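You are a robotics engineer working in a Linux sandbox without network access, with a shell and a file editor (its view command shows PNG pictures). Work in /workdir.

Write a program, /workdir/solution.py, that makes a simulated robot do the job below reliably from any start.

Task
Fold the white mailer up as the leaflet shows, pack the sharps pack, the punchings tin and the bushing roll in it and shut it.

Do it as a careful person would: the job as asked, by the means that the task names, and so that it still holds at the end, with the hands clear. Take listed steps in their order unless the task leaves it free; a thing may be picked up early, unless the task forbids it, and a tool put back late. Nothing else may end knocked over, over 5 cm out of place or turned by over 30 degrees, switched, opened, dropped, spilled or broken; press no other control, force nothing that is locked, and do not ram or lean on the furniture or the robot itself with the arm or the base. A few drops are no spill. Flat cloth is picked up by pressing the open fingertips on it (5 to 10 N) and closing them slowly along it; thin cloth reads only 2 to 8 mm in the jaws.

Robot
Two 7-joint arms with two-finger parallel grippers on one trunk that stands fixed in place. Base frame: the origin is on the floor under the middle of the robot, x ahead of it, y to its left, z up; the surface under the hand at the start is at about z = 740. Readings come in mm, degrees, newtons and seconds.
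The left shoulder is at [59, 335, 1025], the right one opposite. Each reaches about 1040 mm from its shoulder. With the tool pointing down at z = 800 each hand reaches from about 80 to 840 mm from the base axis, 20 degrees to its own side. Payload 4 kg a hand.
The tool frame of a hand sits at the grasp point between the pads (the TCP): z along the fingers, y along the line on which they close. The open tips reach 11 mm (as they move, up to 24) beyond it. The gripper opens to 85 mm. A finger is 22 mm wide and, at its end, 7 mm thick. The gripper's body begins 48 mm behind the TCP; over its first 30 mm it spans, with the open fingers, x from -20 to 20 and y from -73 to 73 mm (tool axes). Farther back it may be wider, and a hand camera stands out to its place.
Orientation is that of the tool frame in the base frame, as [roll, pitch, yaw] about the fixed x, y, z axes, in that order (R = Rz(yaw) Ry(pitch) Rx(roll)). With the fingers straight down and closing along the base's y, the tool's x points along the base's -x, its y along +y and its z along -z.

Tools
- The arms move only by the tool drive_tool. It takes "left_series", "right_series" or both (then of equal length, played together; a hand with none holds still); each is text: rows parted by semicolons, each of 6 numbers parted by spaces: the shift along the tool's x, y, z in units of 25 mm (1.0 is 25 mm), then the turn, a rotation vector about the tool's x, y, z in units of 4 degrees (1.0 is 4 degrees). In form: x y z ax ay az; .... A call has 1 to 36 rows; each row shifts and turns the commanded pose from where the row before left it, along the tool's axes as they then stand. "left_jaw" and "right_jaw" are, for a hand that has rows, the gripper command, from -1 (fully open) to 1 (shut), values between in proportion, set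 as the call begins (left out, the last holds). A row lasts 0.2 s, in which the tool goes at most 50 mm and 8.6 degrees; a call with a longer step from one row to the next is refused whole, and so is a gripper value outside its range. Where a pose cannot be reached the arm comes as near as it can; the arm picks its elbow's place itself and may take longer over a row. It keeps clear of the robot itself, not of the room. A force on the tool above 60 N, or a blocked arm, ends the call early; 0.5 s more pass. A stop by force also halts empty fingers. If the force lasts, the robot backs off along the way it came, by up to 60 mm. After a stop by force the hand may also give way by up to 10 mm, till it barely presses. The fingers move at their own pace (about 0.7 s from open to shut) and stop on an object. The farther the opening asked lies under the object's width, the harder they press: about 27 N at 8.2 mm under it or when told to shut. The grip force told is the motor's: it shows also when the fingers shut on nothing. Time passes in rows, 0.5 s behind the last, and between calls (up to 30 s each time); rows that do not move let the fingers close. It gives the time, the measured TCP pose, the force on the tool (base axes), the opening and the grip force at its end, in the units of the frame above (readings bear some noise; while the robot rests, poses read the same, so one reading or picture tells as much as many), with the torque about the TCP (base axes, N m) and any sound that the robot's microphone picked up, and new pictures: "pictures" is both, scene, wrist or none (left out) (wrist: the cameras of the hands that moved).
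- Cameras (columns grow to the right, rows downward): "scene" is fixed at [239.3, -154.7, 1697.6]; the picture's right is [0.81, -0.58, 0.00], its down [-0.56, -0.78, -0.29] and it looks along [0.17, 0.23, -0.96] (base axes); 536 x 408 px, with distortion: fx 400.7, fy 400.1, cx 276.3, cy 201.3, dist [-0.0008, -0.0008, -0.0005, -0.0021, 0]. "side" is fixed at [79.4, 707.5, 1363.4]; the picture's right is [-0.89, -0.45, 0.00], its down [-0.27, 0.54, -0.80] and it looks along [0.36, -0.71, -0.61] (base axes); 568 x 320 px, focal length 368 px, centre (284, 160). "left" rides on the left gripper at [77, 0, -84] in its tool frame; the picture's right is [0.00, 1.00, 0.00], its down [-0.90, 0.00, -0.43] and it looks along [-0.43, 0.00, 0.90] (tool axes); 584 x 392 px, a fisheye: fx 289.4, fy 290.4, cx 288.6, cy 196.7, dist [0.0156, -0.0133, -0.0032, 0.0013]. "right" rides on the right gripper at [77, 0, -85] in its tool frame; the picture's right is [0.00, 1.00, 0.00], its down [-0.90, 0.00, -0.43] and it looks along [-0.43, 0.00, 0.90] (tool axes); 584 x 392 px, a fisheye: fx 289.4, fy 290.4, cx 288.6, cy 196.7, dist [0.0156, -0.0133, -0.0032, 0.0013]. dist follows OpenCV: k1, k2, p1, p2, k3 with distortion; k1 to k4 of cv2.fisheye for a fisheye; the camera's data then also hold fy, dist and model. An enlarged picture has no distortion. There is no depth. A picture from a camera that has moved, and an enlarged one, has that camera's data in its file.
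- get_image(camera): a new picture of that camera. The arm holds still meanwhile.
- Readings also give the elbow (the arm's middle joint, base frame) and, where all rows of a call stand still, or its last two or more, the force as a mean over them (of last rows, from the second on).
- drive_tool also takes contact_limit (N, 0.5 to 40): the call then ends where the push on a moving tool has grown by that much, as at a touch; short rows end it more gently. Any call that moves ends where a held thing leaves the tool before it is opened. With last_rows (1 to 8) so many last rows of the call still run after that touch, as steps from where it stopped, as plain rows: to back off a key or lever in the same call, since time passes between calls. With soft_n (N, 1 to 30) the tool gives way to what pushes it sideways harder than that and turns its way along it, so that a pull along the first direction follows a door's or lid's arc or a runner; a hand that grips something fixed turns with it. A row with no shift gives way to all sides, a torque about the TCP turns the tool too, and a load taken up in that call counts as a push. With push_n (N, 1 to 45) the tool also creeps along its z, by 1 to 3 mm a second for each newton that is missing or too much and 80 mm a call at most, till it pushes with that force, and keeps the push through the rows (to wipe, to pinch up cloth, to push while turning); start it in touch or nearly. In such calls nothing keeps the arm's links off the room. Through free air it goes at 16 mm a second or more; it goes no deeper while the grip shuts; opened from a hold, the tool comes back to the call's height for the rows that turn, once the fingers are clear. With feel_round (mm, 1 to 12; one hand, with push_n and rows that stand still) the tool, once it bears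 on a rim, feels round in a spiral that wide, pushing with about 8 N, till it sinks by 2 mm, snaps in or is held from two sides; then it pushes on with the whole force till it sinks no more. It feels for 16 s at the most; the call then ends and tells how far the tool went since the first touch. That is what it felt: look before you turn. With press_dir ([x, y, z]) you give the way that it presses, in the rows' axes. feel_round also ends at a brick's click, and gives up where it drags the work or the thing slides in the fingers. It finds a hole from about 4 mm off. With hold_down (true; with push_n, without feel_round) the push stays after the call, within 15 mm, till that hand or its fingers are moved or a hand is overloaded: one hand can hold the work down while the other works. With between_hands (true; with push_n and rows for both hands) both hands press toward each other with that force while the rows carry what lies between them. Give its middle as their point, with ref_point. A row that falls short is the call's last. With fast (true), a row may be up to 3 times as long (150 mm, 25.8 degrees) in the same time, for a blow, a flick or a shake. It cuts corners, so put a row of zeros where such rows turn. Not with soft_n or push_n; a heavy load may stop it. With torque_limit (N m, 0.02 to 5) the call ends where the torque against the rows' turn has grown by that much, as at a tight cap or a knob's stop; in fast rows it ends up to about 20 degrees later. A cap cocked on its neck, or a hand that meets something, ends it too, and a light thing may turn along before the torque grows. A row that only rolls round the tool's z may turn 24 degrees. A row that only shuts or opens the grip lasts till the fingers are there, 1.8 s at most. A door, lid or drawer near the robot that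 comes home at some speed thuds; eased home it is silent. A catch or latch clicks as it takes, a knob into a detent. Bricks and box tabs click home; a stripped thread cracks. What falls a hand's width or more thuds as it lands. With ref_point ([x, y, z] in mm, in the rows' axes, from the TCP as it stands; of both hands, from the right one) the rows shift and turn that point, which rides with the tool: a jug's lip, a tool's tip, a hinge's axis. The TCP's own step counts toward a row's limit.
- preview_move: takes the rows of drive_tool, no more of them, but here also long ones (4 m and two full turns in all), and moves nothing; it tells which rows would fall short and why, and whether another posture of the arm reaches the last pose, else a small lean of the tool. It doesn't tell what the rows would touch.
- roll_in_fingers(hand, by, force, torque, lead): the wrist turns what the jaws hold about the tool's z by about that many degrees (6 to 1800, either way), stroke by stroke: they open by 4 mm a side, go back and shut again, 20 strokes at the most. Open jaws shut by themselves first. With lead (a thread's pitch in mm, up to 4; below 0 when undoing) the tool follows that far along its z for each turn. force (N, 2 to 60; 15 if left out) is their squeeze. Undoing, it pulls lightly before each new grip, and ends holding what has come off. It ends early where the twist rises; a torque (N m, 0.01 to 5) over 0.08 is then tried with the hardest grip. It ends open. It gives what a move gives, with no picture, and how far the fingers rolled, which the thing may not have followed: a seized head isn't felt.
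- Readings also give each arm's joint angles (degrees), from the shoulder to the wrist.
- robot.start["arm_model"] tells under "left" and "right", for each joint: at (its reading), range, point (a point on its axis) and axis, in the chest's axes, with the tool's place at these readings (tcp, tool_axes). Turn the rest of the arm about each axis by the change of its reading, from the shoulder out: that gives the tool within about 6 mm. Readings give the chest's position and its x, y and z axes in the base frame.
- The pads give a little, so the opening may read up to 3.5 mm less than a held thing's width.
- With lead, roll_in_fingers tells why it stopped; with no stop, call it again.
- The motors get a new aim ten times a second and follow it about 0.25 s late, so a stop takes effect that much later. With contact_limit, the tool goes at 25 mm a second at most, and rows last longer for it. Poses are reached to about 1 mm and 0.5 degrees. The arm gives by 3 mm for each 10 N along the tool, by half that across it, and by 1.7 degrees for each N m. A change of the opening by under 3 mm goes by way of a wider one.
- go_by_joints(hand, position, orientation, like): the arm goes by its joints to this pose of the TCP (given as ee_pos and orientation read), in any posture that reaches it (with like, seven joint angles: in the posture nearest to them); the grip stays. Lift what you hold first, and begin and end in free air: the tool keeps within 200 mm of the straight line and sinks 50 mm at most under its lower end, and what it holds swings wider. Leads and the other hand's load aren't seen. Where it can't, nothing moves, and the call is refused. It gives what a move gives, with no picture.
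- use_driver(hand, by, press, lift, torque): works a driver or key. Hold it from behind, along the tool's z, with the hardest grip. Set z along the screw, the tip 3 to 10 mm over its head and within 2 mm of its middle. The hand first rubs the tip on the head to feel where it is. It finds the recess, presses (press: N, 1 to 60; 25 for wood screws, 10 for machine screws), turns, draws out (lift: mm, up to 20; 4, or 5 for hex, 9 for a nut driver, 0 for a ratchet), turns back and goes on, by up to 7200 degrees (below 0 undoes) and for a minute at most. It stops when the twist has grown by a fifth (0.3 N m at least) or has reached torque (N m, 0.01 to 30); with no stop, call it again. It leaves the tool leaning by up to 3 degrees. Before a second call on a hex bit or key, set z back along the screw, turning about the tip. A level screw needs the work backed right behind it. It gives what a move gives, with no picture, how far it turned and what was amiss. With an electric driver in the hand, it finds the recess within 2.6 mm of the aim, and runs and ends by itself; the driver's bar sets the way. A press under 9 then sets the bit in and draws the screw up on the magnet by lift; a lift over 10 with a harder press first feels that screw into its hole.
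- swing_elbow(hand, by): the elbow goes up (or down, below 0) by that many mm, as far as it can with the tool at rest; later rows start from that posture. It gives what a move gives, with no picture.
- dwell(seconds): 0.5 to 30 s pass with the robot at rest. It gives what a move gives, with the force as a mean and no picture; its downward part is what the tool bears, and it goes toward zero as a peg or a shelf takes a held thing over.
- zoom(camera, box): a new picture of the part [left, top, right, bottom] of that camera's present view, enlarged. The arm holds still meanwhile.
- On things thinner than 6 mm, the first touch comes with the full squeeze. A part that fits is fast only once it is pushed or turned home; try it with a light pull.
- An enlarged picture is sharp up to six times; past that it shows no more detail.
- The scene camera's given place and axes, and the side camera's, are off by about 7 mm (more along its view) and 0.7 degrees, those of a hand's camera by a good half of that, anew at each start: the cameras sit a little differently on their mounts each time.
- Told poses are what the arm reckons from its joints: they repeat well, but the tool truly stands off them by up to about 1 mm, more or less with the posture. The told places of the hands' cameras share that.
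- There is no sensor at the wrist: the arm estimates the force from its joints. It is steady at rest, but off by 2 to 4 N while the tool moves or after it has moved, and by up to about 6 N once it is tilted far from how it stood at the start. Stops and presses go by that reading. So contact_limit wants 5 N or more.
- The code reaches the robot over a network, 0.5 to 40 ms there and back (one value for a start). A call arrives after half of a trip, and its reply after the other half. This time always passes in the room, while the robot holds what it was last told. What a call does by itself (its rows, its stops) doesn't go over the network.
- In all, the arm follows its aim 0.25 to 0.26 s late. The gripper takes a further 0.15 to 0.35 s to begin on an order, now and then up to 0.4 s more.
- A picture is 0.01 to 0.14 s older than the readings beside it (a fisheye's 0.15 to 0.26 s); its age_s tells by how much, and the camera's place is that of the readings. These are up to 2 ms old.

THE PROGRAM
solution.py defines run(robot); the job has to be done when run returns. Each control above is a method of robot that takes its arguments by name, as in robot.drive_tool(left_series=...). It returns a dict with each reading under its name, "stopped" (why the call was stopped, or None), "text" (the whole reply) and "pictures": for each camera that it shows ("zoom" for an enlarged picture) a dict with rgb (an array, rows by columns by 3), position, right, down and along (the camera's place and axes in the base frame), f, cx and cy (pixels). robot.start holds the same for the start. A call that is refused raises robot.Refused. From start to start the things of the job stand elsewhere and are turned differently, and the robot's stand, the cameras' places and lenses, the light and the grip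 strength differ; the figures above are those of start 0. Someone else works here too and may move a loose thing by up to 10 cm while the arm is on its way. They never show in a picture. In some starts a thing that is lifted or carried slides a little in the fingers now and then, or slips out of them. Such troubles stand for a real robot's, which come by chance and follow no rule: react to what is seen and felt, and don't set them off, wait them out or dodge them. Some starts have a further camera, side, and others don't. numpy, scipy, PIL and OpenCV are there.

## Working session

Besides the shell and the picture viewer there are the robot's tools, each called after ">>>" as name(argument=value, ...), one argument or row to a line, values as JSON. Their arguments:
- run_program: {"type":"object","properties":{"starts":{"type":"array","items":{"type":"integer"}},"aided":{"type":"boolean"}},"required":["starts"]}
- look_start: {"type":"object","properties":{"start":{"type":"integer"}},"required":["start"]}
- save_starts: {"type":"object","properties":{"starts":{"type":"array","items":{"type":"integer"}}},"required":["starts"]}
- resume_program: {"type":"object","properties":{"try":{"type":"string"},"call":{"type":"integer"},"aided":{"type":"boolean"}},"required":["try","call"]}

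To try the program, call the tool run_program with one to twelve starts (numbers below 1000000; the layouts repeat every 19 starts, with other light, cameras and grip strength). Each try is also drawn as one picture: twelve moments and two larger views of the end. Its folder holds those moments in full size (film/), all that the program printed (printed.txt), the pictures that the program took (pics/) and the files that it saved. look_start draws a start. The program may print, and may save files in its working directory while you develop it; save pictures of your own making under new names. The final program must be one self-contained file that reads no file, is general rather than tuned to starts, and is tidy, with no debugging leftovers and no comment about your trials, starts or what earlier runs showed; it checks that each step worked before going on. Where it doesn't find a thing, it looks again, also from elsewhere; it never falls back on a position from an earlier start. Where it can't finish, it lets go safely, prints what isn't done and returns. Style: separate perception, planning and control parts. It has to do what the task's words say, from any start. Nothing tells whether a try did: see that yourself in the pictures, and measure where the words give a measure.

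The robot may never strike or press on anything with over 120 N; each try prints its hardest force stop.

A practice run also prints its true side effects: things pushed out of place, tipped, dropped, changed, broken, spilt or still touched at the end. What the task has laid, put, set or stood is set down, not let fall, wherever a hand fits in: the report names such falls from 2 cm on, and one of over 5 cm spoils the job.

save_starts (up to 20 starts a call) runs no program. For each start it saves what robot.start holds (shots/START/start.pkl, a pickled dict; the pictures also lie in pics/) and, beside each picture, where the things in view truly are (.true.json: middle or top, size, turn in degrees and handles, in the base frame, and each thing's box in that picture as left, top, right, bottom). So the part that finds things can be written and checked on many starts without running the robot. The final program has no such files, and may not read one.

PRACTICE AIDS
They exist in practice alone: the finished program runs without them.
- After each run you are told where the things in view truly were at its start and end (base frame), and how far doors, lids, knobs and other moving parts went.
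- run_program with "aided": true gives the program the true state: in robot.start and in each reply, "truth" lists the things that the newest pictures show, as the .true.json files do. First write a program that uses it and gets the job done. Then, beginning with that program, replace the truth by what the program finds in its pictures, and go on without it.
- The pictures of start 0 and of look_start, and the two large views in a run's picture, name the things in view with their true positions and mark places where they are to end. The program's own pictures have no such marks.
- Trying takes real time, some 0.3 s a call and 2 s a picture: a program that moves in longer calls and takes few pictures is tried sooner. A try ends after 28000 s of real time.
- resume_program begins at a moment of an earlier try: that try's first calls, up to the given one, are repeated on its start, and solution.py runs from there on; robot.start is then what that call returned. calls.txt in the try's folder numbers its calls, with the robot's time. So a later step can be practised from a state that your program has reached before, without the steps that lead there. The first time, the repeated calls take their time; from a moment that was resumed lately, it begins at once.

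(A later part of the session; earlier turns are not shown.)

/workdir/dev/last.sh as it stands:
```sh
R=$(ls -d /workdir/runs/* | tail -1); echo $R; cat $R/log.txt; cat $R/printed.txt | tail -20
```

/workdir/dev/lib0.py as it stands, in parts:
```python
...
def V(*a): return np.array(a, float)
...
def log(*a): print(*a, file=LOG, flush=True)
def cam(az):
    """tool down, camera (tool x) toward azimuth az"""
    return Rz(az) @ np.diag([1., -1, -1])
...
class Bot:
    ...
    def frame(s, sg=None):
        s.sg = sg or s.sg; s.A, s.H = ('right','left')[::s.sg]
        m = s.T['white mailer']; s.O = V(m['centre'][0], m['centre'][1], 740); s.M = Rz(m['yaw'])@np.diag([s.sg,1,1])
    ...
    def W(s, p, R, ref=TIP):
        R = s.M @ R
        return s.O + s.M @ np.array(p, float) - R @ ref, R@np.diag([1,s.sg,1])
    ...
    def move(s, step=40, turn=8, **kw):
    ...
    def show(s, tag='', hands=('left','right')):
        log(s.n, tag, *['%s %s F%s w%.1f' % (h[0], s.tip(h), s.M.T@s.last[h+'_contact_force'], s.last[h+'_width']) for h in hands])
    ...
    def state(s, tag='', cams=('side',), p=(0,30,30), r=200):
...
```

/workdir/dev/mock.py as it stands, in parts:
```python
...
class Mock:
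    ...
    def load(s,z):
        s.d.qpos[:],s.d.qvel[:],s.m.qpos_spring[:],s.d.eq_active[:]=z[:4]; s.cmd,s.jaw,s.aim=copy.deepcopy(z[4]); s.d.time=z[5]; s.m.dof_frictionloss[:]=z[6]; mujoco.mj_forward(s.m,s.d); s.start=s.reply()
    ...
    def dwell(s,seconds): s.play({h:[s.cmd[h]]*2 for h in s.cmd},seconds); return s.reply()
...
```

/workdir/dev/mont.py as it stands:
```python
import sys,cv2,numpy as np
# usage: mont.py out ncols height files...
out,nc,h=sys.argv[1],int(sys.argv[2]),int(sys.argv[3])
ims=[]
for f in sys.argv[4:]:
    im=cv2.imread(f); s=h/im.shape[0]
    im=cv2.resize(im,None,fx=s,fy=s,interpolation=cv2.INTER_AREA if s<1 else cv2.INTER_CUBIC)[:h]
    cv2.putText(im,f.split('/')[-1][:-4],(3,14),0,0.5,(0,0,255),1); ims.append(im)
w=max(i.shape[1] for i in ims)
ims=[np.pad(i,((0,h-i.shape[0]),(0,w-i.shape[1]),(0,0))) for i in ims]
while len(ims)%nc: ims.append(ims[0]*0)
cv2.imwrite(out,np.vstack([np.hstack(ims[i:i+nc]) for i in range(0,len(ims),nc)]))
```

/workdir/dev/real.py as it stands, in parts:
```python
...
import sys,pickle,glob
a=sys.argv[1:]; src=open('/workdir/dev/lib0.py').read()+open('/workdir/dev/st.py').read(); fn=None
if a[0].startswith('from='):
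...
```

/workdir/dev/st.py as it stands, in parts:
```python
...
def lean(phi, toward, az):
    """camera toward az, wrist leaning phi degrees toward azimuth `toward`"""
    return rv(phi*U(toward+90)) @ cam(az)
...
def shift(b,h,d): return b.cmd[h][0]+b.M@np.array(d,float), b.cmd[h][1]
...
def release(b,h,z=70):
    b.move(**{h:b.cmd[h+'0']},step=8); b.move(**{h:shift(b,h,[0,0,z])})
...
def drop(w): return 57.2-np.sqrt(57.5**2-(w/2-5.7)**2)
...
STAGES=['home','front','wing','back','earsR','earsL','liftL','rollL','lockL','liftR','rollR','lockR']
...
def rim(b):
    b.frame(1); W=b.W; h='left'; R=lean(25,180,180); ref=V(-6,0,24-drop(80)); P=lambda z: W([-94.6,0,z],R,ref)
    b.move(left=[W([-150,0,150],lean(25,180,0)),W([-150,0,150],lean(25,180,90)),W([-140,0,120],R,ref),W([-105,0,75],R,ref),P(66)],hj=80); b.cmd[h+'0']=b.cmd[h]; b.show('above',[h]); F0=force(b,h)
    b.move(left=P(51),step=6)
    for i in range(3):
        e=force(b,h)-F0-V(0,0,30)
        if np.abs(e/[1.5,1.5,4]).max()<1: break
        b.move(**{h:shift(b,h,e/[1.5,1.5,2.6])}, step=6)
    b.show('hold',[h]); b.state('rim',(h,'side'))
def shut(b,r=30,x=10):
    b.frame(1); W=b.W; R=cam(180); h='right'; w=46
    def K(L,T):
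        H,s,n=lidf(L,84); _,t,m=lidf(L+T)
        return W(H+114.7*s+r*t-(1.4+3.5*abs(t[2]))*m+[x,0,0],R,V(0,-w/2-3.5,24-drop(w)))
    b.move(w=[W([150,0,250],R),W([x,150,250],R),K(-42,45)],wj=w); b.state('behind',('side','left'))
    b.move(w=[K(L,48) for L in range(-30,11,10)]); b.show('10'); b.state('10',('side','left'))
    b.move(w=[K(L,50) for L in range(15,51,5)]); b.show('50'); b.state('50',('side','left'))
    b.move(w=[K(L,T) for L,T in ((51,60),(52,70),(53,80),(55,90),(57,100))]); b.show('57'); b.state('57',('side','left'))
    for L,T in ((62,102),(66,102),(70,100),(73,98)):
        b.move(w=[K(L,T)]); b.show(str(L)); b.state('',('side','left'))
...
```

```bash
cd /workdir; sh dev/last.sh
```

```text
/workdir/runs/033_start1
5 sharps pack r [283.6 260.5 100.7] F[-0.9  1.2  0.4] w38.0
[-0.7  0.3 -1. ]
7 in r [-0.2  2.5 11.9] F[-1.  -0.7  0.4] w38.0
8 down r [-0.   3.3  7.7] F[-0.2  0.6  2. ] w38.0
9 open r [0.1 3.3 6.6] F[-0.8  0.4  0.8] w43.5
12 pushed r [ 0.1 -0.9 14.7] F[ 0.5  1.1 -0.7] w0.0
   #  F=87 B=85 lid=-26 LFe=90 RFe=90 Lt=86 Li=93 Rt=86 Ri=93 Lw=93 Rw=96 P=([434.0, 152.0, 741.0], -84.0, 0)
[('sharps pack', array([-1.2, 27.3, 11. ])), ('punchings tin', array([287.7, -18.2,   9. ])), ('bushing roll', array([180.2, 146. ,   8. ]))]
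19 punchings tin r [286.8 -16.1  98.2] F[-0.6 -0.2 -1.1] w47.3
[-1.1 -0.9  0.4]
21 in r [-21.7 -16.    9.9] F[-0.7  1.  -0.2] w47.3
22 down r [-22.  -15.5   5.4] F[-0.8  1.8  3.3] w47.3
23 open r [-22.  -15.7   3.3] F[-0.5  0.1 -0.7] w53.9
26 pushed r [ -5.5 -16.1  14.9] F[-1.5  0.9 -1.1] w0.0
   #  LBe=90 Lo=90
[('sharps pack', array([-1.1, 28.3, 11. ])), ('punchings tin', array([-46. , -16.3,  12. ])), ('bushing roll', array([180.2, 146. ,   8. ]))]
33 bushing roll r [179.8 147.   98.8] F[-1.2  0.3 -1.1] w42.9
[-2.1  1.1 -0.5]
   !! ['heard: thud', 'stopped in row 13 (right hand): the held thing left the tool; the commanded pose is now the measured one']
37 in r [ 30.4 -14.5   8.9] F[-1.7  0.1  2. ] w0.0
38 down r [ 30.3 -14.6   3.9] F[-0.4  1.3  0.7] w0.0
39 open r [ 30.7 -14.4   3.6] F[ 0.   0.4 -0.1] w49.6
   #  Ro=90 P=([434.0, 150.0, 741.0], -84.0, 0)
[('sharps pack', array([ 0.8, 27.1, 11. ])), ('punchings tin', array([-44. , -16.5,  12. ])), ('bushing roll', array([177. ,   0.5,   8. ]))]
== pack 363 t 464.4 [[-74, 50, -96, 111, 34, 68, 143], [5, 47, -64, 97, 46, 66, 104]]
44 above l [-93.8  -0.3  54.4] F[-1.4 -0.3  1.3] w80.3
46 hold l [-92.5   0.2  45.9] F[-1.3 -1.5 27.5] w83.5
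   # rim 
== rim 369 t 475.1 [[-23, 35, -19, 123, -33, 28, -58], [5, 47, -64, 97, 46, 66, 104]]
   !! ['right hand out of reach, approached as far as the arm can: row 17 (row 17: joint 4 at its end (1 is at the shoulder); short by 8.0 mm and 0.0 degrees)']
[-23.0, 35.3, -18.9, 123.2, -33.4, 27.6, -57.8] [41.8, 66.2, -34.3, 1.2, 34.2, 112.7, 53.2]
```

```bash
cd /workdir; python - <<'E'
s=open('dev/st.py').read()
s=s.replace("W=b.W; R=cam(180); h='right'; w=46","W=b.W; R=lean(25,0,180); h='right'; w=46").replace("V(0,-w/2-3.5,24-drop(w)))","V(-11,-w/2-3.5,24-drop(w)))").replace("W([150,0,250],R),W([x,150,250],R),K(-42,45)","W([150,-40,150],R),W([150,150,190],R),(K(-42,45)[0]+b.M@V(120,0,0),K(-42,45)[1]),K(-42,45)")
open('dev/st.py','w').write(s)
E
python dev/real.py from=033:rim shut
```

```text
resume 033_start1 call 369
```

>>> resume_program(
  try="033_start1",
  call=369,
  aided=true,
)

```text
start 1: the program ran to its end; ended at 480 s after 1 calls; force stops 1, the hardest at 66 N; side effects: spares mailer left side is still touched; spares mailer left roll is still touched; picture: runs/034_start1/film.png
truly, at the start (base frame, mm): white mailer middle [436.0, 151.0, 741.0], turned -84.0 degrees; sharps pack middle [722.0, -103.0, 748.0], turned 150.0 degrees; white mailer inside top [440.0, 151.0, 743.0], turned -84.0 degrees; punchings tin middle [446.0, -136.0, 749.0], turned -146.0 degrees; bushing roll middle [598.0, -12.0, 748.0], turned -139.0 degrees; white mailer left back ear middle [509.0, 275.0, 741.0], turned to 0.0 degrees (shut 90.0, open 0.0); white mailer back wall middle [523.0, 160.0, 741.0], turned to -0.0 degrees (shut 90.0, open 0.0); white mailer left outer wall middle [422.0, 273.0, 741.0], turned to -0.0 degrees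 (shut 90.0, open 0.0); white mailer left lid wing middle [599.0, 272.0, 741.0], turned to 0.0 degrees (shut 90.0, open 0.0); white mailer left wall top middle [419.0, 305.0, 741.0], turned to 0.0 degrees (shut 90.0, open 0.0); white mailer lid middle [609.0, 170.0, 741.0], turned to -0.0 degrees (shut 90.0, open 0.0); white mailer left inner wall middle [416.0, 336.0, 741.0], turned to 0.0 degrees (shut 90.0, open 0.0); care kit case middle [517.0, -295.0, 754.0], turned -90.0 degrees; white mailer left front ear middle [337.0, 257.0, 741.0], turned to -0.0 degrees (shut 90.0, open 0.0); white mailer front wall middle [348.0, 141.0, 741.0], turned to 0.0 degrees (shut 90.0, open 0.0); white mailer right back ear middle [534.0, 45.0, 741.0], turned to 0.0 degrees (shut 90.0, open 0.0)
truly, at the end (base frame, mm): white mailer middle [434.0, 157.0, 741.0], turned -84.0 degrees; sharps pack middle [462.0, 162.0, 751.0], turned 95.0 degrees; white mailer inside top [438.0, 158.0, 743.0], turned -84.0 degrees; punchings tin middle [415.0, 202.0, 752.0], turned -75.0 degrees; bushing roll middle [442.0, 207.0, 769.0], turned -69.0 degrees; white mailer left wall top middle [425.0, 246.0, 800.0], turned to 86.2 degrees (shut 90.0, open 0.0); white mailer left outer wall middle [425.0, 250.0, 771.0], turned to 90.4 degrees (shut 90.0, open 0.0); white mailer left inner wall middle [426.0, 243.0, 771.0], turned to 93.1 degrees (shut 90.0, open 0.0); white mailer tuck flap middle [555.0, 170.0, 919.0], turned to 48.5 degrees (shut 90.0, open 0.0); white mailer left lid wing middle [505.0, 246.0, 860.0], turned to 92.8 degrees (shut 90.0, open 0.0); white mailer front wall middle [374.0, 151.0, 770.0], turned to 87.1 degrees (shut 90.0, open 0.0); white mailer back wall middle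 [496.0, 164.0, 771.0], turned to 84.7 degrees (shut 90.0, open 0.0); white mailer lid middle [530.0, 167.0, 847.0], turned to -28.5 degrees (shut 90.0, open 0.0); white mailer right wall top middle [443.0, 68.0, 800.0], turned to 86.4 degrees (shut 90.0, open 0.0); white mailer right inner wall middle [443.0, 71.0, 771.0], turned to 92.9 degrees (shut 90.0, open 0.0); white mailer right lid wing middle [521.0, 86.0, 860.0], turned to 95.7 degrees (shut 90.0, open 0.0)
truly, parts that move: white mailer left back ear turns from 90 (shut) to 0 (open) degrees: 0 at the start, 0 to 90 on the way, 90 at the end; white mailer back wall turns from 90 (shut) to 0 (open) degrees: -0 at the start, -0 to 84.7 on the way, 84.7 at the end; white mailer left outer wall turns from 90 (shut) to 0 (open) degrees: -0 at the start, -0 to 90.4 on the way, 90.4 at the end; white mailer left lid wing turns from 90 (shut) to 0 (open) degrees: 0 at the start, 0 to 92.9 on the way, 92.8 at the end; white mailer left wall top turns from 90 (shut) to 0 (open) degrees: 0 at the start, 0 to 86.2 on the way, 86.2 at the end; white mailer lid turns from 90 (shut) to 0 (open) degrees: -0 at the start, -28.5 to -0 on the way, -28.5 at the end; white mailer left inner wall turns from 90 (shut) to 0 (open) degrees: 0 at the start, 0 to 93.2 on the way, 93.1 at the end; white mailer left front ear turns from 90 (shut) to 0 (open) degrees: -0 at the start, -0 to 90 on the way, 90 at the end
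```

```bash
cd /workdir; sh dev/last.sh; R=$(ls -d runs/* | tail -1); python dev/mont.py dev/m0.png 4 200 $(ls $R/pics/*.png | tail -16)
```

```text
/workdir/runs/034_start1
   !! ['right hand out of reach, approached as far as the arm can: row 22 (row 22: joint 4 at its end (1 is at the shoulder); short by 31.0 mm and 0.0 degrees)', 'stops so far: 1, the hardest at 66 N']
[-23.2, 34.8, -19.1, 123.3, -33.4, 27.8, -57.8] [35.1, 73.5, -44.1, 1.1, 22.7, 91.4, 57.2]
```

View /workdir/dev/m0.png

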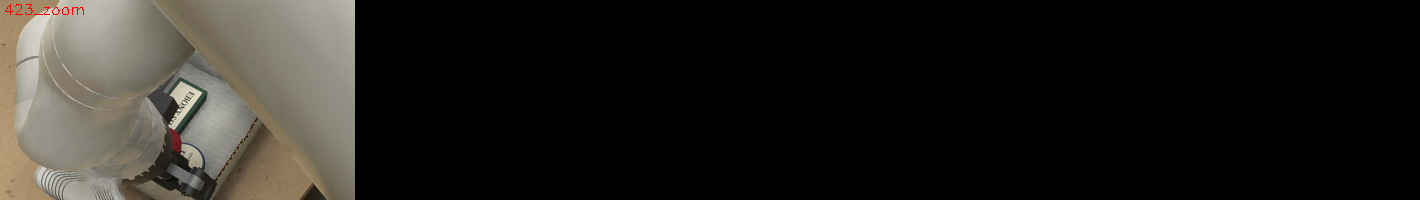

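```bash
cd /workdir; sed -i "s/^    b.frame(1); W=b.W; h='left'; R=lean(25,180,180)/    b.frame(1); b.move(right=b.W([170,-60,130],cam(180))); W=b.W; h='left'; R=lean(25,180,180)/" dev/st.py
python dev/real.py from=032:tuck rim shut
```

```text
resume 032_start1 call 315
```

>>> resume_program(
  try="032_start1",
  call=315,
  aided=true,
)

```text
start 1: the program ran to its end; ended at 422 s after 32 calls; force stops 0; side effects: spares mailer lid is still touched; spares mailer flap is still touched; spares mailer left side is still touched; spares mailer left roll is still touched; picture: runs/035_start1/film.png
truly, at the start (base frame, mm): white mailer middle [436.0, 151.0, 741.0], turned -84.0 degrees; sharps pack middle [722.0, -103.0, 748.0], turned 150.0 degrees; white mailer inside top [440.0, 151.0, 743.0], turned -84.0 degrees; punchings tin middle [446.0, -136.0, 749.0], turned -146.0 degrees; bushing roll middle [598.0, -12.0, 748.0], turned -139.0 degrees; white mailer left back ear middle [509.0, 275.0, 741.0], turned to 0.0 degrees (shut 90.0, open 0.0); white mailer back wall middle [523.0, 160.0, 741.0], turned to -0.0 degrees (shut 90.0, open 0.0); white mailer left outer wall middle [422.0, 273.0, 741.0], turned to -0.0 degrees (shut 90.0, open 0.0); white mailer left lid wing middle [599.0, 272.0, 741.0], turned to 0.0 degrees (shut 90.0, open 0.0); white mailer left wall top middle [419.0, 305.0, 741.0], turned to 0.0 degrees (shut 90.0, open 0.0); white mailer lid middle [609.0, 170.0, 741.0], turned to -0.0 degrees (shut 90.0, open 0.0); white mailer left inner wall middle [416.0, 336.0, 741.0], turned to 0.0 degrees (shut 90.0, open 0.0); care kit case middle [517.0, -295.0, 754.0], turned -90.0 degrees; white mailer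 left front ear middle [337.0, 257.0, 741.0], turned to -0.0 degrees (shut 90.0, open 0.0); white mailer front wall middle [348.0, 141.0, 741.0], turned to 0.0 degrees (shut 90.0, open 0.0); white mailer right back ear middle [534.0, 45.0, 741.0], turned to 0.0 degrees (shut 90.0, open 0.0)
truly, at the end (base frame, mm): white mailer middle [435.0, 152.0, 741.0], turned -84.0 degrees; sharps pack middle [722.0, -103.0, 748.0], turned 150.0 degrees; punchings tin middle [446.0, -136.0, 749.0], turned -146.0 degrees; bushing roll middle [598.0, -12.0, 748.0], turned -139.0 degrees; white mailer left wall top middle [426.0, 241.0, 800.0], turned to 86.1 degrees (shut 90.0, open 0.0); white mailer left lid wing middle [432.0, 233.0, 781.0], turned to 92.9 degrees (shut 90.0, open 0.0); white mailer left outer wall middle [425.0, 245.0, 771.0], turned to 90.0 degrees (shut 90.0, open 0.0); white mailer left inner wall middle [426.0, 238.0, 771.0], turned to 93.2 degrees (shut 90.0, open 0.0); white mailer lid middle [442.0, 153.0, 802.0], turned to 92.6 degrees (shut 90.0, open 0.0); white mailer left back ear middle [461.0, 245.0, 772.0], turned to 89.9 degrees (shut 90.0, open 0.0); white mailer left front ear middle [391.0, 238.0, 771.0], turned to 89.8 degrees (shut 90.0, open 0.0); white mailer tuck flap middle [382.0, 147.0, 780.0], turned to 85.3 degrees (shut 90.0, open 0.0); white mailer front wall middle [374.0, 146.0, 770.0], turned to 87.0 degrees (shut 90.0, open 0.0); white mailer right wall top middle [444.0, 62.0, 800.0], turned to 86.3 degrees (shut 90.0, open 0.0); white mailer right lid wing middle [448.0, 73.0, 781.0], turned to 95.7 degrees (shut 90.0, open 0.0); white mailer right front ear middle [410.0, 59.0, 771.0], turned to 89.5 degrees (shut 90.0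, open 0.0)
truly, parts that move: white mailer left back ear turns from 90 (shut) to 0 (open) degrees: 0 at the start, 0 to 90.1 on the way, 89.9 at the end; white mailer back wall turns from 90 (shut) to 0 (open) degrees: -0 at the start, -0 to 89.2 on the way, 89.2 at the end; white mailer left outer wall turns from 90 (shut) to 0 (open) degrees: -0 at the start, -0 to 90.2 on the way, 90 at the end; white mailer left lid wing turns from 90 (shut) to 0 (open) degrees: 0 at the start, 0 to 92.9 on the way, 92.9 at the end; white mailer left wall top turns from 90 (shut) to 0 (open) degrees: 0 at the start, 0 to 86.1 on the way, 86.1 at the end; white mailer lid turns from 90 (shut) to 0 (open) degrees: -0 at the start, -26 to 92.6 on the way, 92.6 at the end; white mailer left inner wall turns from 90 (shut) to 0 (open) degrees: 0 at the start, 0 to 93.2 on the way, 93.2 at the end; white mailer left front ear turns from 90 (shut) to 0 (open) degrees: -0 at the start, -0 to 89.8 on the way, 89.8 at the end
```

```bash
cd /workdir; sh dev/last.sh; R=$(ls -d runs/* | tail -1); python dev/mont.py dev/m0.png 4 200 $(ls $R/pics/*.png | tail -16)
```

```text
/workdir/runs/035_start1
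3 above l [-94.5   0.6  53.2] F[-1.2 -0.5 -0.1] w80.3
5 hold l [-94.6   1.6  45.8] F[-1.1 -0.9 26.9] w83.5
   # rim F=87 B=85 lid=-26 LFe=90 LBe=90 RFe=90 Lo=90 Lt=86 Li=93 Rt=86 Lw=93 P=([434.0, 152.0, 742.0], -84.0, 0)
== rim 322 t 408.2 [[-24, 36, -19, 123, -33, 28, -57], [11, 39, -50, 97, 34, 61, 24]]
   # behind tuck=50 Rw=96
11 10 l [-94.5   1.7  45.4] F[-1.  -2.4 24.2] w83.5 r [ -2.2  48.7 194.1] F[0.5 1.1 0.3] w46.1
   # 10 lid=11 tuck=56
14 50 l [-94.5   1.7  45.4] F[-0.4 -2.3 24.6] w83.5 r [ -2.2 -25.6 132.7] F[-1.6  0.9  2.7] w46.1
   # 50 B=89 lid=44 tuck=71 P=([434.0, 152.0, 741.0], -84.0, 0)
17 57 l [-94.5   1.7  45.3] F[-0.3 -2.1 24.8] w83.5 r [ -3.8 -23.6 101.4] F[-0.2 -5.6  6.4] w47.3
   # 57 lid=58 tuck=98
20 62 l [-94.5   1.7  45.3] F[-0.7 -1.8 24.2] w83.5 r [ -4.  -24.6  91.4] F[-1.4 -5.4  7.1] w47.6
   #  lid=69 tuck=96 P=([435.0, 152.0, 741.0], -84.0, 0)
   !! ['stopped in row 1 (right hand): the held thing left the tool; the commanded pose is now the measured one']
24 66 l [-94.6   1.   44.9] F[-1.5 -2.5 29.7] w84.1 r [ -3.8 -25.4  83.3] F[-3.8 -4.8  7.7] w46.4
   #  lid=78 tuck=92
27 70 l [-94.8   1.1  44.8] F[-1.5 -2.6 29.8] w84.1 r [ -3.3 -27.1  73.8] F[-4.8 -1.6  6.6] w46.4
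   #  lid=86 tuck=89
30 73 l [-94.8   1.1  44.8] F[-1.3 -2.2 30.1] w84.1 r [ -1.5 -27.   66.9] F[-2.3 -1.6  3.9] w46.1
   #  lid=93 tuck=85
== shut 347 t 422.2 [[-24, 35, -19, 124, -34, 27, -57], [14, 54, -50, 94, 37, 33, 23]]
```

View /workdir/dev/m0.png

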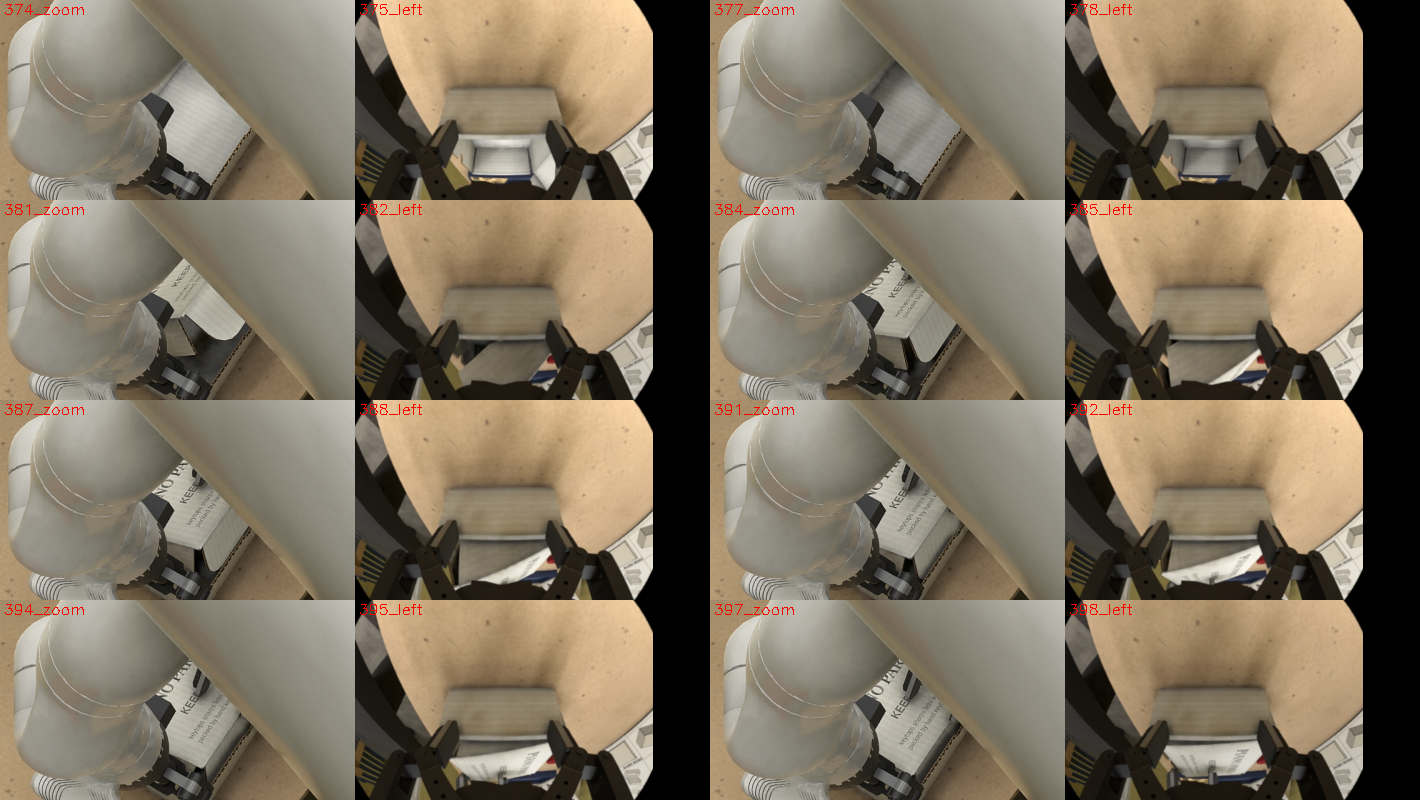

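```bash
cd /workdir; cat >> dev/st.py <<'E'
def fin(b):
    b.frame(1); W=b.W
    b.move(w=shift(b,'right',[0,-4,-1])); b.show('more'); b.state('',('left',))
    b.move(w=shift(b,'right',[0,0,50]),step=10); b.state('off',('left',)); release(b,'left')
    b.move(left=W([-200,-50,200],cam(180)),right=W([60,-120,120],lean(25,270,230))); b.state('clear',('right','scene'))
    b.r.dwell(seconds=20); b.state('later',('right','side'))
STAGES+=['fin']
E
python dev/real.py from=035:shut fin
```

```text
resume 035_start1 call 347
```

>>> resume_program(
  try="035_start1",
  call=347,
  aided=true,
)

```text
start 1: the program ran to its end; ended at 451 s after 13 calls; force stops 0; side effects: none; picture: runs/036_start1/film.png
truly, at the start (base frame, mm): white mailer middle [436.0, 151.0, 741.0], turned -84.0 degrees; sharps pack middle [722.0, -103.0, 748.0], turned 150.0 degrees; white mailer inside top [440.0, 151.0, 743.0], turned -84.0 degrees; punchings tin middle [446.0, -136.0, 749.0], turned -146.0 degrees; bushing roll middle [598.0, -12.0, 748.0], turned -139.0 degrees; white mailer left back ear middle [509.0, 275.0, 741.0], turned to 0.0 degrees (shut 90.0, open 0.0); white mailer back wall middle [523.0, 160.0, 741.0], turned to -0.0 degrees (shut 90.0, open 0.0); white mailer left outer wall middle [422.0, 273.0, 741.0], turned to -0.0 degrees (shut 90.0, open 0.0); white mailer left lid wing middle [599.0, 272.0, 741.0], turned to 0.0 degrees (shut 90.0, open 0.0); white mailer left wall top middle [419.0, 305.0, 741.0], turned to 0.0 degrees (shut 90.0, open 0.0); white mailer lid middle [609.0, 170.0, 741.0], turned to -0.0 degrees (shut 90.0, open 0.0); white mailer left inner wall middle [416.0, 336.0, 741.0], turned to 0.0 degrees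 (shut 90.0, open 0.0); care kit case middle [517.0, -295.0, 754.0], turned -90.0 degrees; white mailer left front ear middle [337.0, 257.0, 741.0], turned to -0.0 degrees (shut 90.0, open 0.0); white mailer front wall middle [348.0, 141.0, 741.0], turned to 0.0 degrees (shut 90.0, open 0.0); white mailer right back ear middle [534.0, 45.0, 741.0], turned to 0.0 degrees (shut 90.0, open 0.0)
truly, at the end (base frame, mm): white mailer middle [434.0, 151.0, 741.0], turned -84.0 degrees; sharps pack middle [722.0, -103.0, 748.0], turned 150.0 degrees; punchings tin middle [446.0, -136.0, 749.0], turned -146.0 degrees; bushing roll middle [598.0, -12.0, 748.0], turned -139.0 degrees; white mailer tuck flap middle [381.0, 146.0, 778.0], turned to 84.4 degrees (shut 90.0, open 0.0); white mailer front wall middle [374.0, 145.0, 770.0], turned to 87.0 degrees (shut 90.0, open 0.0); white mailer right front ear middle [409.0, 58.0, 771.0], turned to 89.5 degrees (shut 90.0, open 0.0); white mailer right wall top middle [443.0, 62.0, 800.0], turned to 86.3 degrees (shut 90.0, open 0.0); white mailer lid middle [441.0, 152.0, 801.0], turned to 93.8 degrees (shut 90.0, open 0.0); white mailer right lid wing middle [448.0, 72.0, 780.0], turned to 95.7 degrees (shut 90.0, open 0.0); white mailer right inner wall middle [443.0, 65.0, 771.0], turned to 92.9 degrees (shut 90.0, open 0.0); white mailer right outer wall middle [444.0, 58.0, 771.0], turned to 89.5 degrees (shut 90.0, open 0.0); white mailer left wall top middle [425.0, 241.0, 800.0], turned to 86.2 degrees (shut 90.0, open 0.0); white mailer left lid wing middle [431.0, 232.0, 780.0], turned to 92.9 degrees (shut 90.0, open 0.0); white mailer left inner wall middle [425.0, 237.0, 771.0], turned to 93.1 degrees (shut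 90.0, open 0.0); white mailer left outer wall middle [425.0, 244.0, 771.0], turned to 89.5 degrees (shut 90.0, open 0.0)
truly, parts that move: white mailer left back ear turns from 90 (shut) to 0 (open) degrees: 0 at the start, 0 to 90.1 on the way, 89.5 at the end; white mailer back wall turns from 90 (shut) to 0 (open) degrees: -0 at the start, -0 to 89.2 on the way, 89.2 at the end; white mailer left outer wall turns from 90 (shut) to 0 (open) degrees: -0 at the start, -0 to 90.2 on the way, 89.5 at the end; white mailer left lid wing turns from 90 (shut) to 0 (open) degrees: 0 at the start, 0 to 92.9 on the way, 92.9 at the end; white mailer left wall top turns from 90 (shut) to 0 (open) degrees: 0 at the start, 0 to 86.2 on the way, 86.2 at the end; white mailer lid turns from 90 (shut) to 0 (open) degrees: -0 at the start, -26 to 93.8 on the way, 93.8 at the end; white mailer left inner wall turns from 90 (shut) to 0 (open) degrees: 0 at the start, 0 to 93.2 on the way, 93.1 at the end; white mailer left front ear turns from 90 (shut) to 0 (open) degrees: -0 at the start, -0 to 89.8 on the way, 89.5 at the end
```

```bash
cd /workdir; sh dev/last.sh; R=$(ls -d runs/* | tail -1); python dev/mont.py dev/m0.png 3 340 $(ls $R/pics/*.png | tail -3)
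```

```text
/workdir/runs/036_start1
1 more l [-94.9   0.1  44.6] F[-1.4 -2.2 29.5] w84.1 r [ -1.2 -30.8  65.2] F[-1.3  2.   3.5] w46.1
   #  F=87 lid=94 tuck=84 LFe=90 LBe=90 Lo=90 Lt=86 Li=93 Rt=86 Lw=93 Rw=96 P=([435.0, 152.0, 741.0], -84.0, 0)
   # off P=([435.0, 152.0, 742.0], -84.0, 0)
   !! ['stopped in row 3 (left hand): the held thing left the tool; the commanded pose is now the measured one']
   # clear RFe=90 RBe=90 Ro=90 Ri=93 P=([434.0, 151.0, 741.0], -84.0, 0)
   # later 
== fin 360 t 430.7 [[-9, 6, -6, 117, 0, 57, -93], [44, 36, -42, 108, 62, 55, 25]]
```

View /workdir/dev/m0.png

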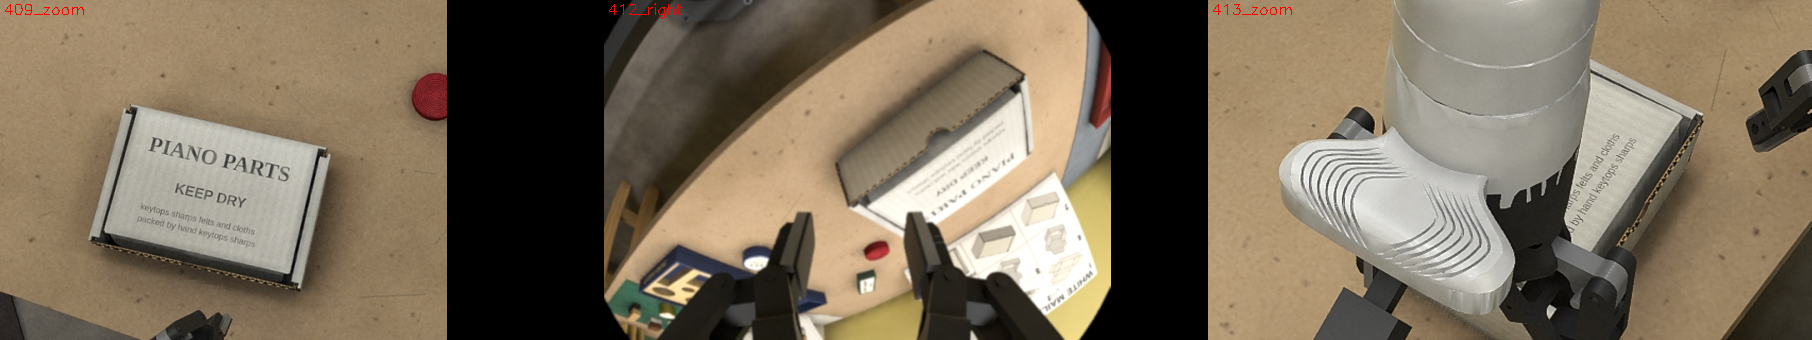

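```bash
cd /workdir
python - <<'E'
import json,glob,pickle,numpy as np
for s in range(19):
    T={}
    for f in glob.glob(f'shots/{s}/**/*.true.json',recursive=True):
        j=json.load(open(f)); L=j if isinstance(j,list) else j.get('things',j)
        for t in L: T[t['name']]=t
    if s==0: print([n for n in T if 'mailer' not in n]); print(T['sharps pack'])
    st=pickle.load(open(f'shots/{s}/start.pkl','rb'))
    print(s,*[(tuple(int(v) for v in T[n]['centre'][:2+(n[0]=='w')]),int(T[n]['yaw'])) if n[0] in 'ws' else tuple(int(v) for v in T[n]['centre'][:2]) for n in ('white mailer','sharps pack','punchings tin','bushing roll','care kit case') if n in T],'side' in st['pictures'],np.round(st['pictures']['scene']['position']),st['pictures']['scene']['rgb'].shape[1],round(st['pictures']['scene']['f']))
print({k:v for k,v in st['pictures']['left'].items() if k!='rgb'}); print(st.keys())
E
python dev/mont.py dev/m0.png 4 380 $(for s in 0 2 5 6 9 10 15 16; do ls shots/$s/pics/*scene.png | head -1; done)
```

```text
['sharps pack', 'punchings tin', 'bushing roll', 'care kit case']
{'name': 'sharps pack', 'centre': [571.0, -112.0, 748.0], 'size': [104.0, 38.0, 17.0], 'yaw': -138.0, 'tilt': 0, 'foot_top_z': [740.0, 757.0], 'box': [55, 142, 113, 209]}
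0 ((350, 154, 741), -103) ((571, -112), -138) (428, -92) (351, -126) (467, -295) True [ 239. -155. 1698.] 536 401
1 ((436, 151, 741), -84) ((722, -103), 150) (446, -136) (598, -12) (517, -295) True [ 333.   18. 1751.] 536 432
2 ((439, 148, 741), -57) ((375, -113), -76) (589, -165) (505, -149) (467, -345) True [  96.   50. 1669.] 536 467
3 ((359, 158, 741), -96) ((562, -73), -122) (422, -135) (316, -161) (417, -345) True [ 289. -157. 1719.] 536 429
4 ((319, 162, 741), -64) ((500, -91), -3) (576, 47) (611, -81) (417, -245) True [ 249.  -60. 1791.] 536 501
5 ((504, 156, 741), -55) ((691, -172), -70) (474, -176) (379, -196) (517, -345) True [  65. -169. 2050.] 536 513
6 ((445, 15, 741), -83) ((455, -265), -119) (337, -214) (562, -224) (517, -445) True [ 312. -245. 1722.] 536 496
7 ((369, 135, 741), -77) ((586, -89), -29) (427, -193) (313, -104) (467, -345) True [ 282.   -2. 1761.] 536 347
8 ((360, 107, 741), -103) ((584, -197), 155) (461, -174) (331, -191) (467, -395) True [  36.  -10. 2066.] 536 557
9 ((474, 165, 741), 17) ((455, -66), 65) (327, -44) (355, -129) (467, -295) True [ 206.  -26. 1747.] 536 353
10 ((482, 26, 741), -81) ((668, -240), -158) (369, -191) (652, -148) (517, -395) True [ 376. -182. 1720.] 536 491
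11 ((402, 73, 741), -73) ((559, -151), -101) (357, -168) (642, -177) (467, -345) True [ 237. -186. 1773.] 536 557
12 ((359, 120, 741), -109) ((478, -191), -65) (273, -175) (564, -161) (417, -395) True [ 153.    9. 1664.] 536 446
13 ((357, 107, 741), -68) ((684, -154), 5) (594, 7) (368, -157) (467, -345) True [ 150.  -62. 1729.] 536 388
14 ((378, 169, 741), -83) ((436, -118), -11) (542, -180) (306, -160) (417, -345) True [ 239. -218. 1705.] 536 413
15 ((485, 4, 741), -27) ((689, -244), -179) (387, -170) (341, -241) (467, -395) True [ 268.  -52. 1772.] 536 367
16 ((417, 6, 741), -89) ((529, -246), 19) (417, -279) (653, -235) (517, -445) True [ 164. -191. 2022.] 536 557
17 ((482, 139, 741), -60) ((680, -163), 104) (467, -131) (350, -57) True [ 153.   98. 1743.] 536 431
18 ((344, 129, 741), -82) ((633, -184), -159) (358, -193) (458, -164) (417, -345) True [ -96.   26. 2044.] 536 557
{'position': array([ 358.8,  146.6, 1135.2]), 'right': array([ 6.e-04,  1.e+00, -4.e-04]), 'down': array([ 9.025e-01, -4.000e-04,  4.307e-01]), 'along': array([ 4.307e-01, -6.000e-04, -9.025e-01]), 'f': 289.4, 'cx': 288.6, 'cy': 196.7, 'fy': 290.4, 'dist': array([ 0.0156, -0.0133, -0.0032,  0.0013]), 'model': 'fisheye', 'age_s': 0.162}
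dict_keys(['stopped', 'text', 'time_s', 'left_ee_pos', 'left_orientation', 'left_contact_force', 'left_moment', 'left_width', 'left_gripper_force', 'left_joint angles', 'left_elbow', 'right_ee_pos', 'right_orientation', 'right_contact_force', 'right_moment', 'right_width', 'right_gripper_force', 'right_joint angles', 'right_elbow', 'chest position', 'chest axes', 'pictures', 'arm_model'])
```

View /workdir/dev/m0.png

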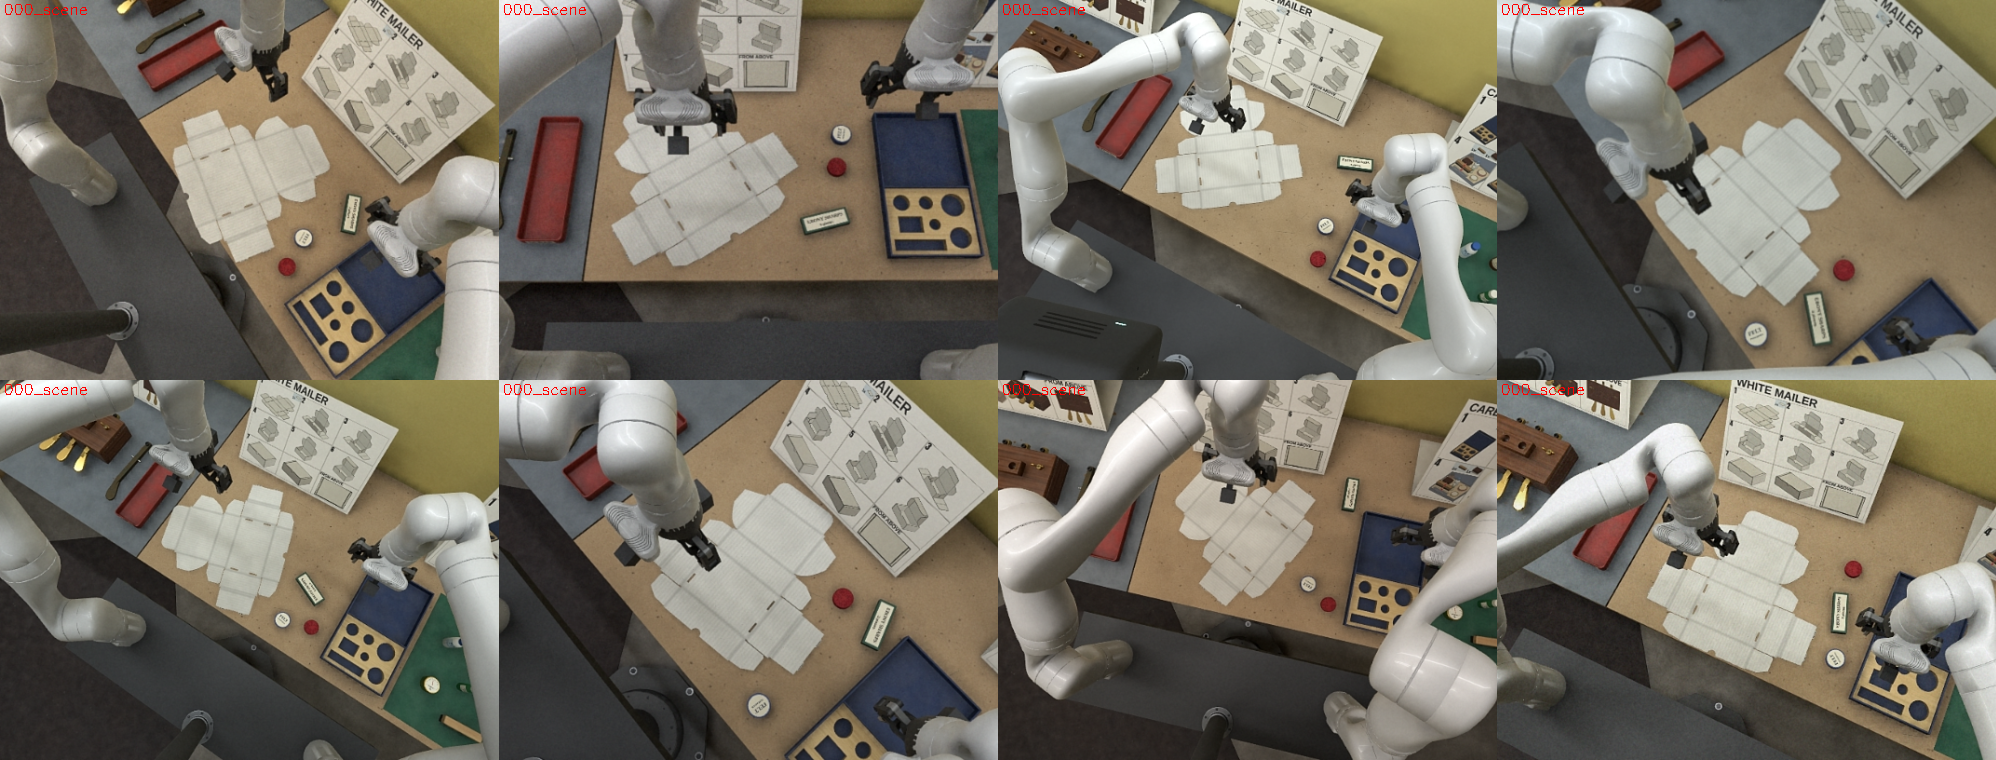

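```bash
cd /workdir; cat > dev/col.py <<'E'
import json,glob,pickle,numpy as np,cv2
np.set_printoptions(precision=2,suppress=True,linewidth=200)
def proj(c,P):
    q=(np.array(P,float)-c['position'])@np.array([c['right'],c['down'],c['along']]).T
    x,y=q[...,0]/q[...,2],q[...,1]/q[...,2]; r2=x*x+y*y; d=c.get('dist')
    if c.get('model')=='fisheye':
        r=np.sqrt(r2); t=np.arctan(r); k=t*(1+d[0]*t**2+d[1]*t**4+d[2]*t**6+d[3]*t**8)/r; x,y=x*k,y*k
    elif d is not None:
        k=1+d[0]*r2+d[1]*r2**2; x,y=x*k+2*d[2]*x*y+d[3]*(r2+2*x*x),y*k+d[2]*(r2+2*y*y)+2*d[3]*x*y
    return np.stack([c['cx']+c['f']*x,c['cy']+c.get('fy',c['f'])*y],-1).astype(np.float32)
def truth(s):
    T={}
    for f in glob.glob(f'shots/{s}/**/*.true.json',recursive=True):
        j=json.load(open(f))
        for t in (j if isinstance(j,list) else j.get('things',j)): T[t['name']]=t
    return T
if __name__=='__main__':
    tiles=[]
    for s in range(19):
        T=truth(s); st=pickle.load(open(f'shots/{s}/start.pkl','rb')); row=[]
        for cam in ('scene','right'):
            c=st['pictures'][cam]
            for n in ('sharps pack','punchings tin','bushing roll'):
                g=np.stack(np.meshgrid(np.arange(-60,60,1.5),np.arange(-60,60,1.5),[8.],indexing='ij'),-1)[:,:,0]+T[n]['centre']
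                row.append(cv2.remap(c['rgb'],proj(c,g),None,cv2.INTER_LINEAR))
            f=lambda im:np.log(np.median(im.reshape(-1,3),0)+4.)
            t=f(row[-1]); ch=lambda v:np.array([v[0]-v[1],v[1]-v[2],v[1]])
            if s%3==0: print(s,cam,c.get('model'),'table',ch(t),'red',ch(f(row[-1][36:44,36:44])-t),'label',ch(f(row[-2][34:46,34:46])-t))
        tiles.append(np.vstack(row))
    cv2.imwrite('dev/m0.png',np.hstack(tiles)[...,::-1])
E
python dev/col.py; python dev/mont.py dev/m1.png 3 392 $(ls runs/033_start1/pics/*right.png | tail -6)
```

```text
0 scene radial table [0.2  0.28 4.78] red [ 1.06 -0.32 -1.21] label [-0.16 -0.14  0.55]
0 right fisheye table [0.85 0.21 4.04] red [ 0.34 -0.19 -0.24] label [-0.83 -0.08  1.29]
3 scene radial table [0.24 0.32 4.73] red [ 0.97 -0.32 -1.12] label [-0.16 -0.17  0.42]
3 right fisheye table [0.   0.   1.39] red [0. 0. 0.] label [0.07 0.13 3.76]
6 scene radial table [0.14 0.25 4.85] red [ 1.03 -0.36 -1.23] label [-0.14 -0.14  0.42]
6 right fisheye table [0.14 0.26 5.04] red [ 1.   -0.32 -1.15] label [-0.13 -0.14  0.24]
9 scene radial table [0.16 0.26 4.74] red [ 0.86 -0.26 -0.96] label [-0.16 -0.17  0.52]
9 right fisheye table [0.   0.   1.39] red [0. 0. 0.] label [0. 0. 0.]
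12 scene radial table [0.17 0.28 4.7 ] red [ 0.94 -0.28 -1.12] label [-0.15 -0.18  0.5 ]
12 right fisheye table [0.2  0.28 4.77] red [ 0.99 -0.33 -1.08] label [-0.2  -0.28 -3.38]
15 scene radial table [0.21 0.27 4.64] red [ 0.86 -0.2  -1.07] label [-0.14 -0.24  0.11]
15 right fisheye table [0.   0.   1.39] red [0. 0. 0.] label [0.06 0.12 3.77]
18 scene radial table [0.2  0.28 4.65] red [ 1.05 -0.28 -1.25] label [-0.14 -0.15  0.54]
18 right fisheye table [0.17 0.26 4.69] red [ 1.01 -0.35 -1.16] label [-0.15 -0.13  0.57]
```

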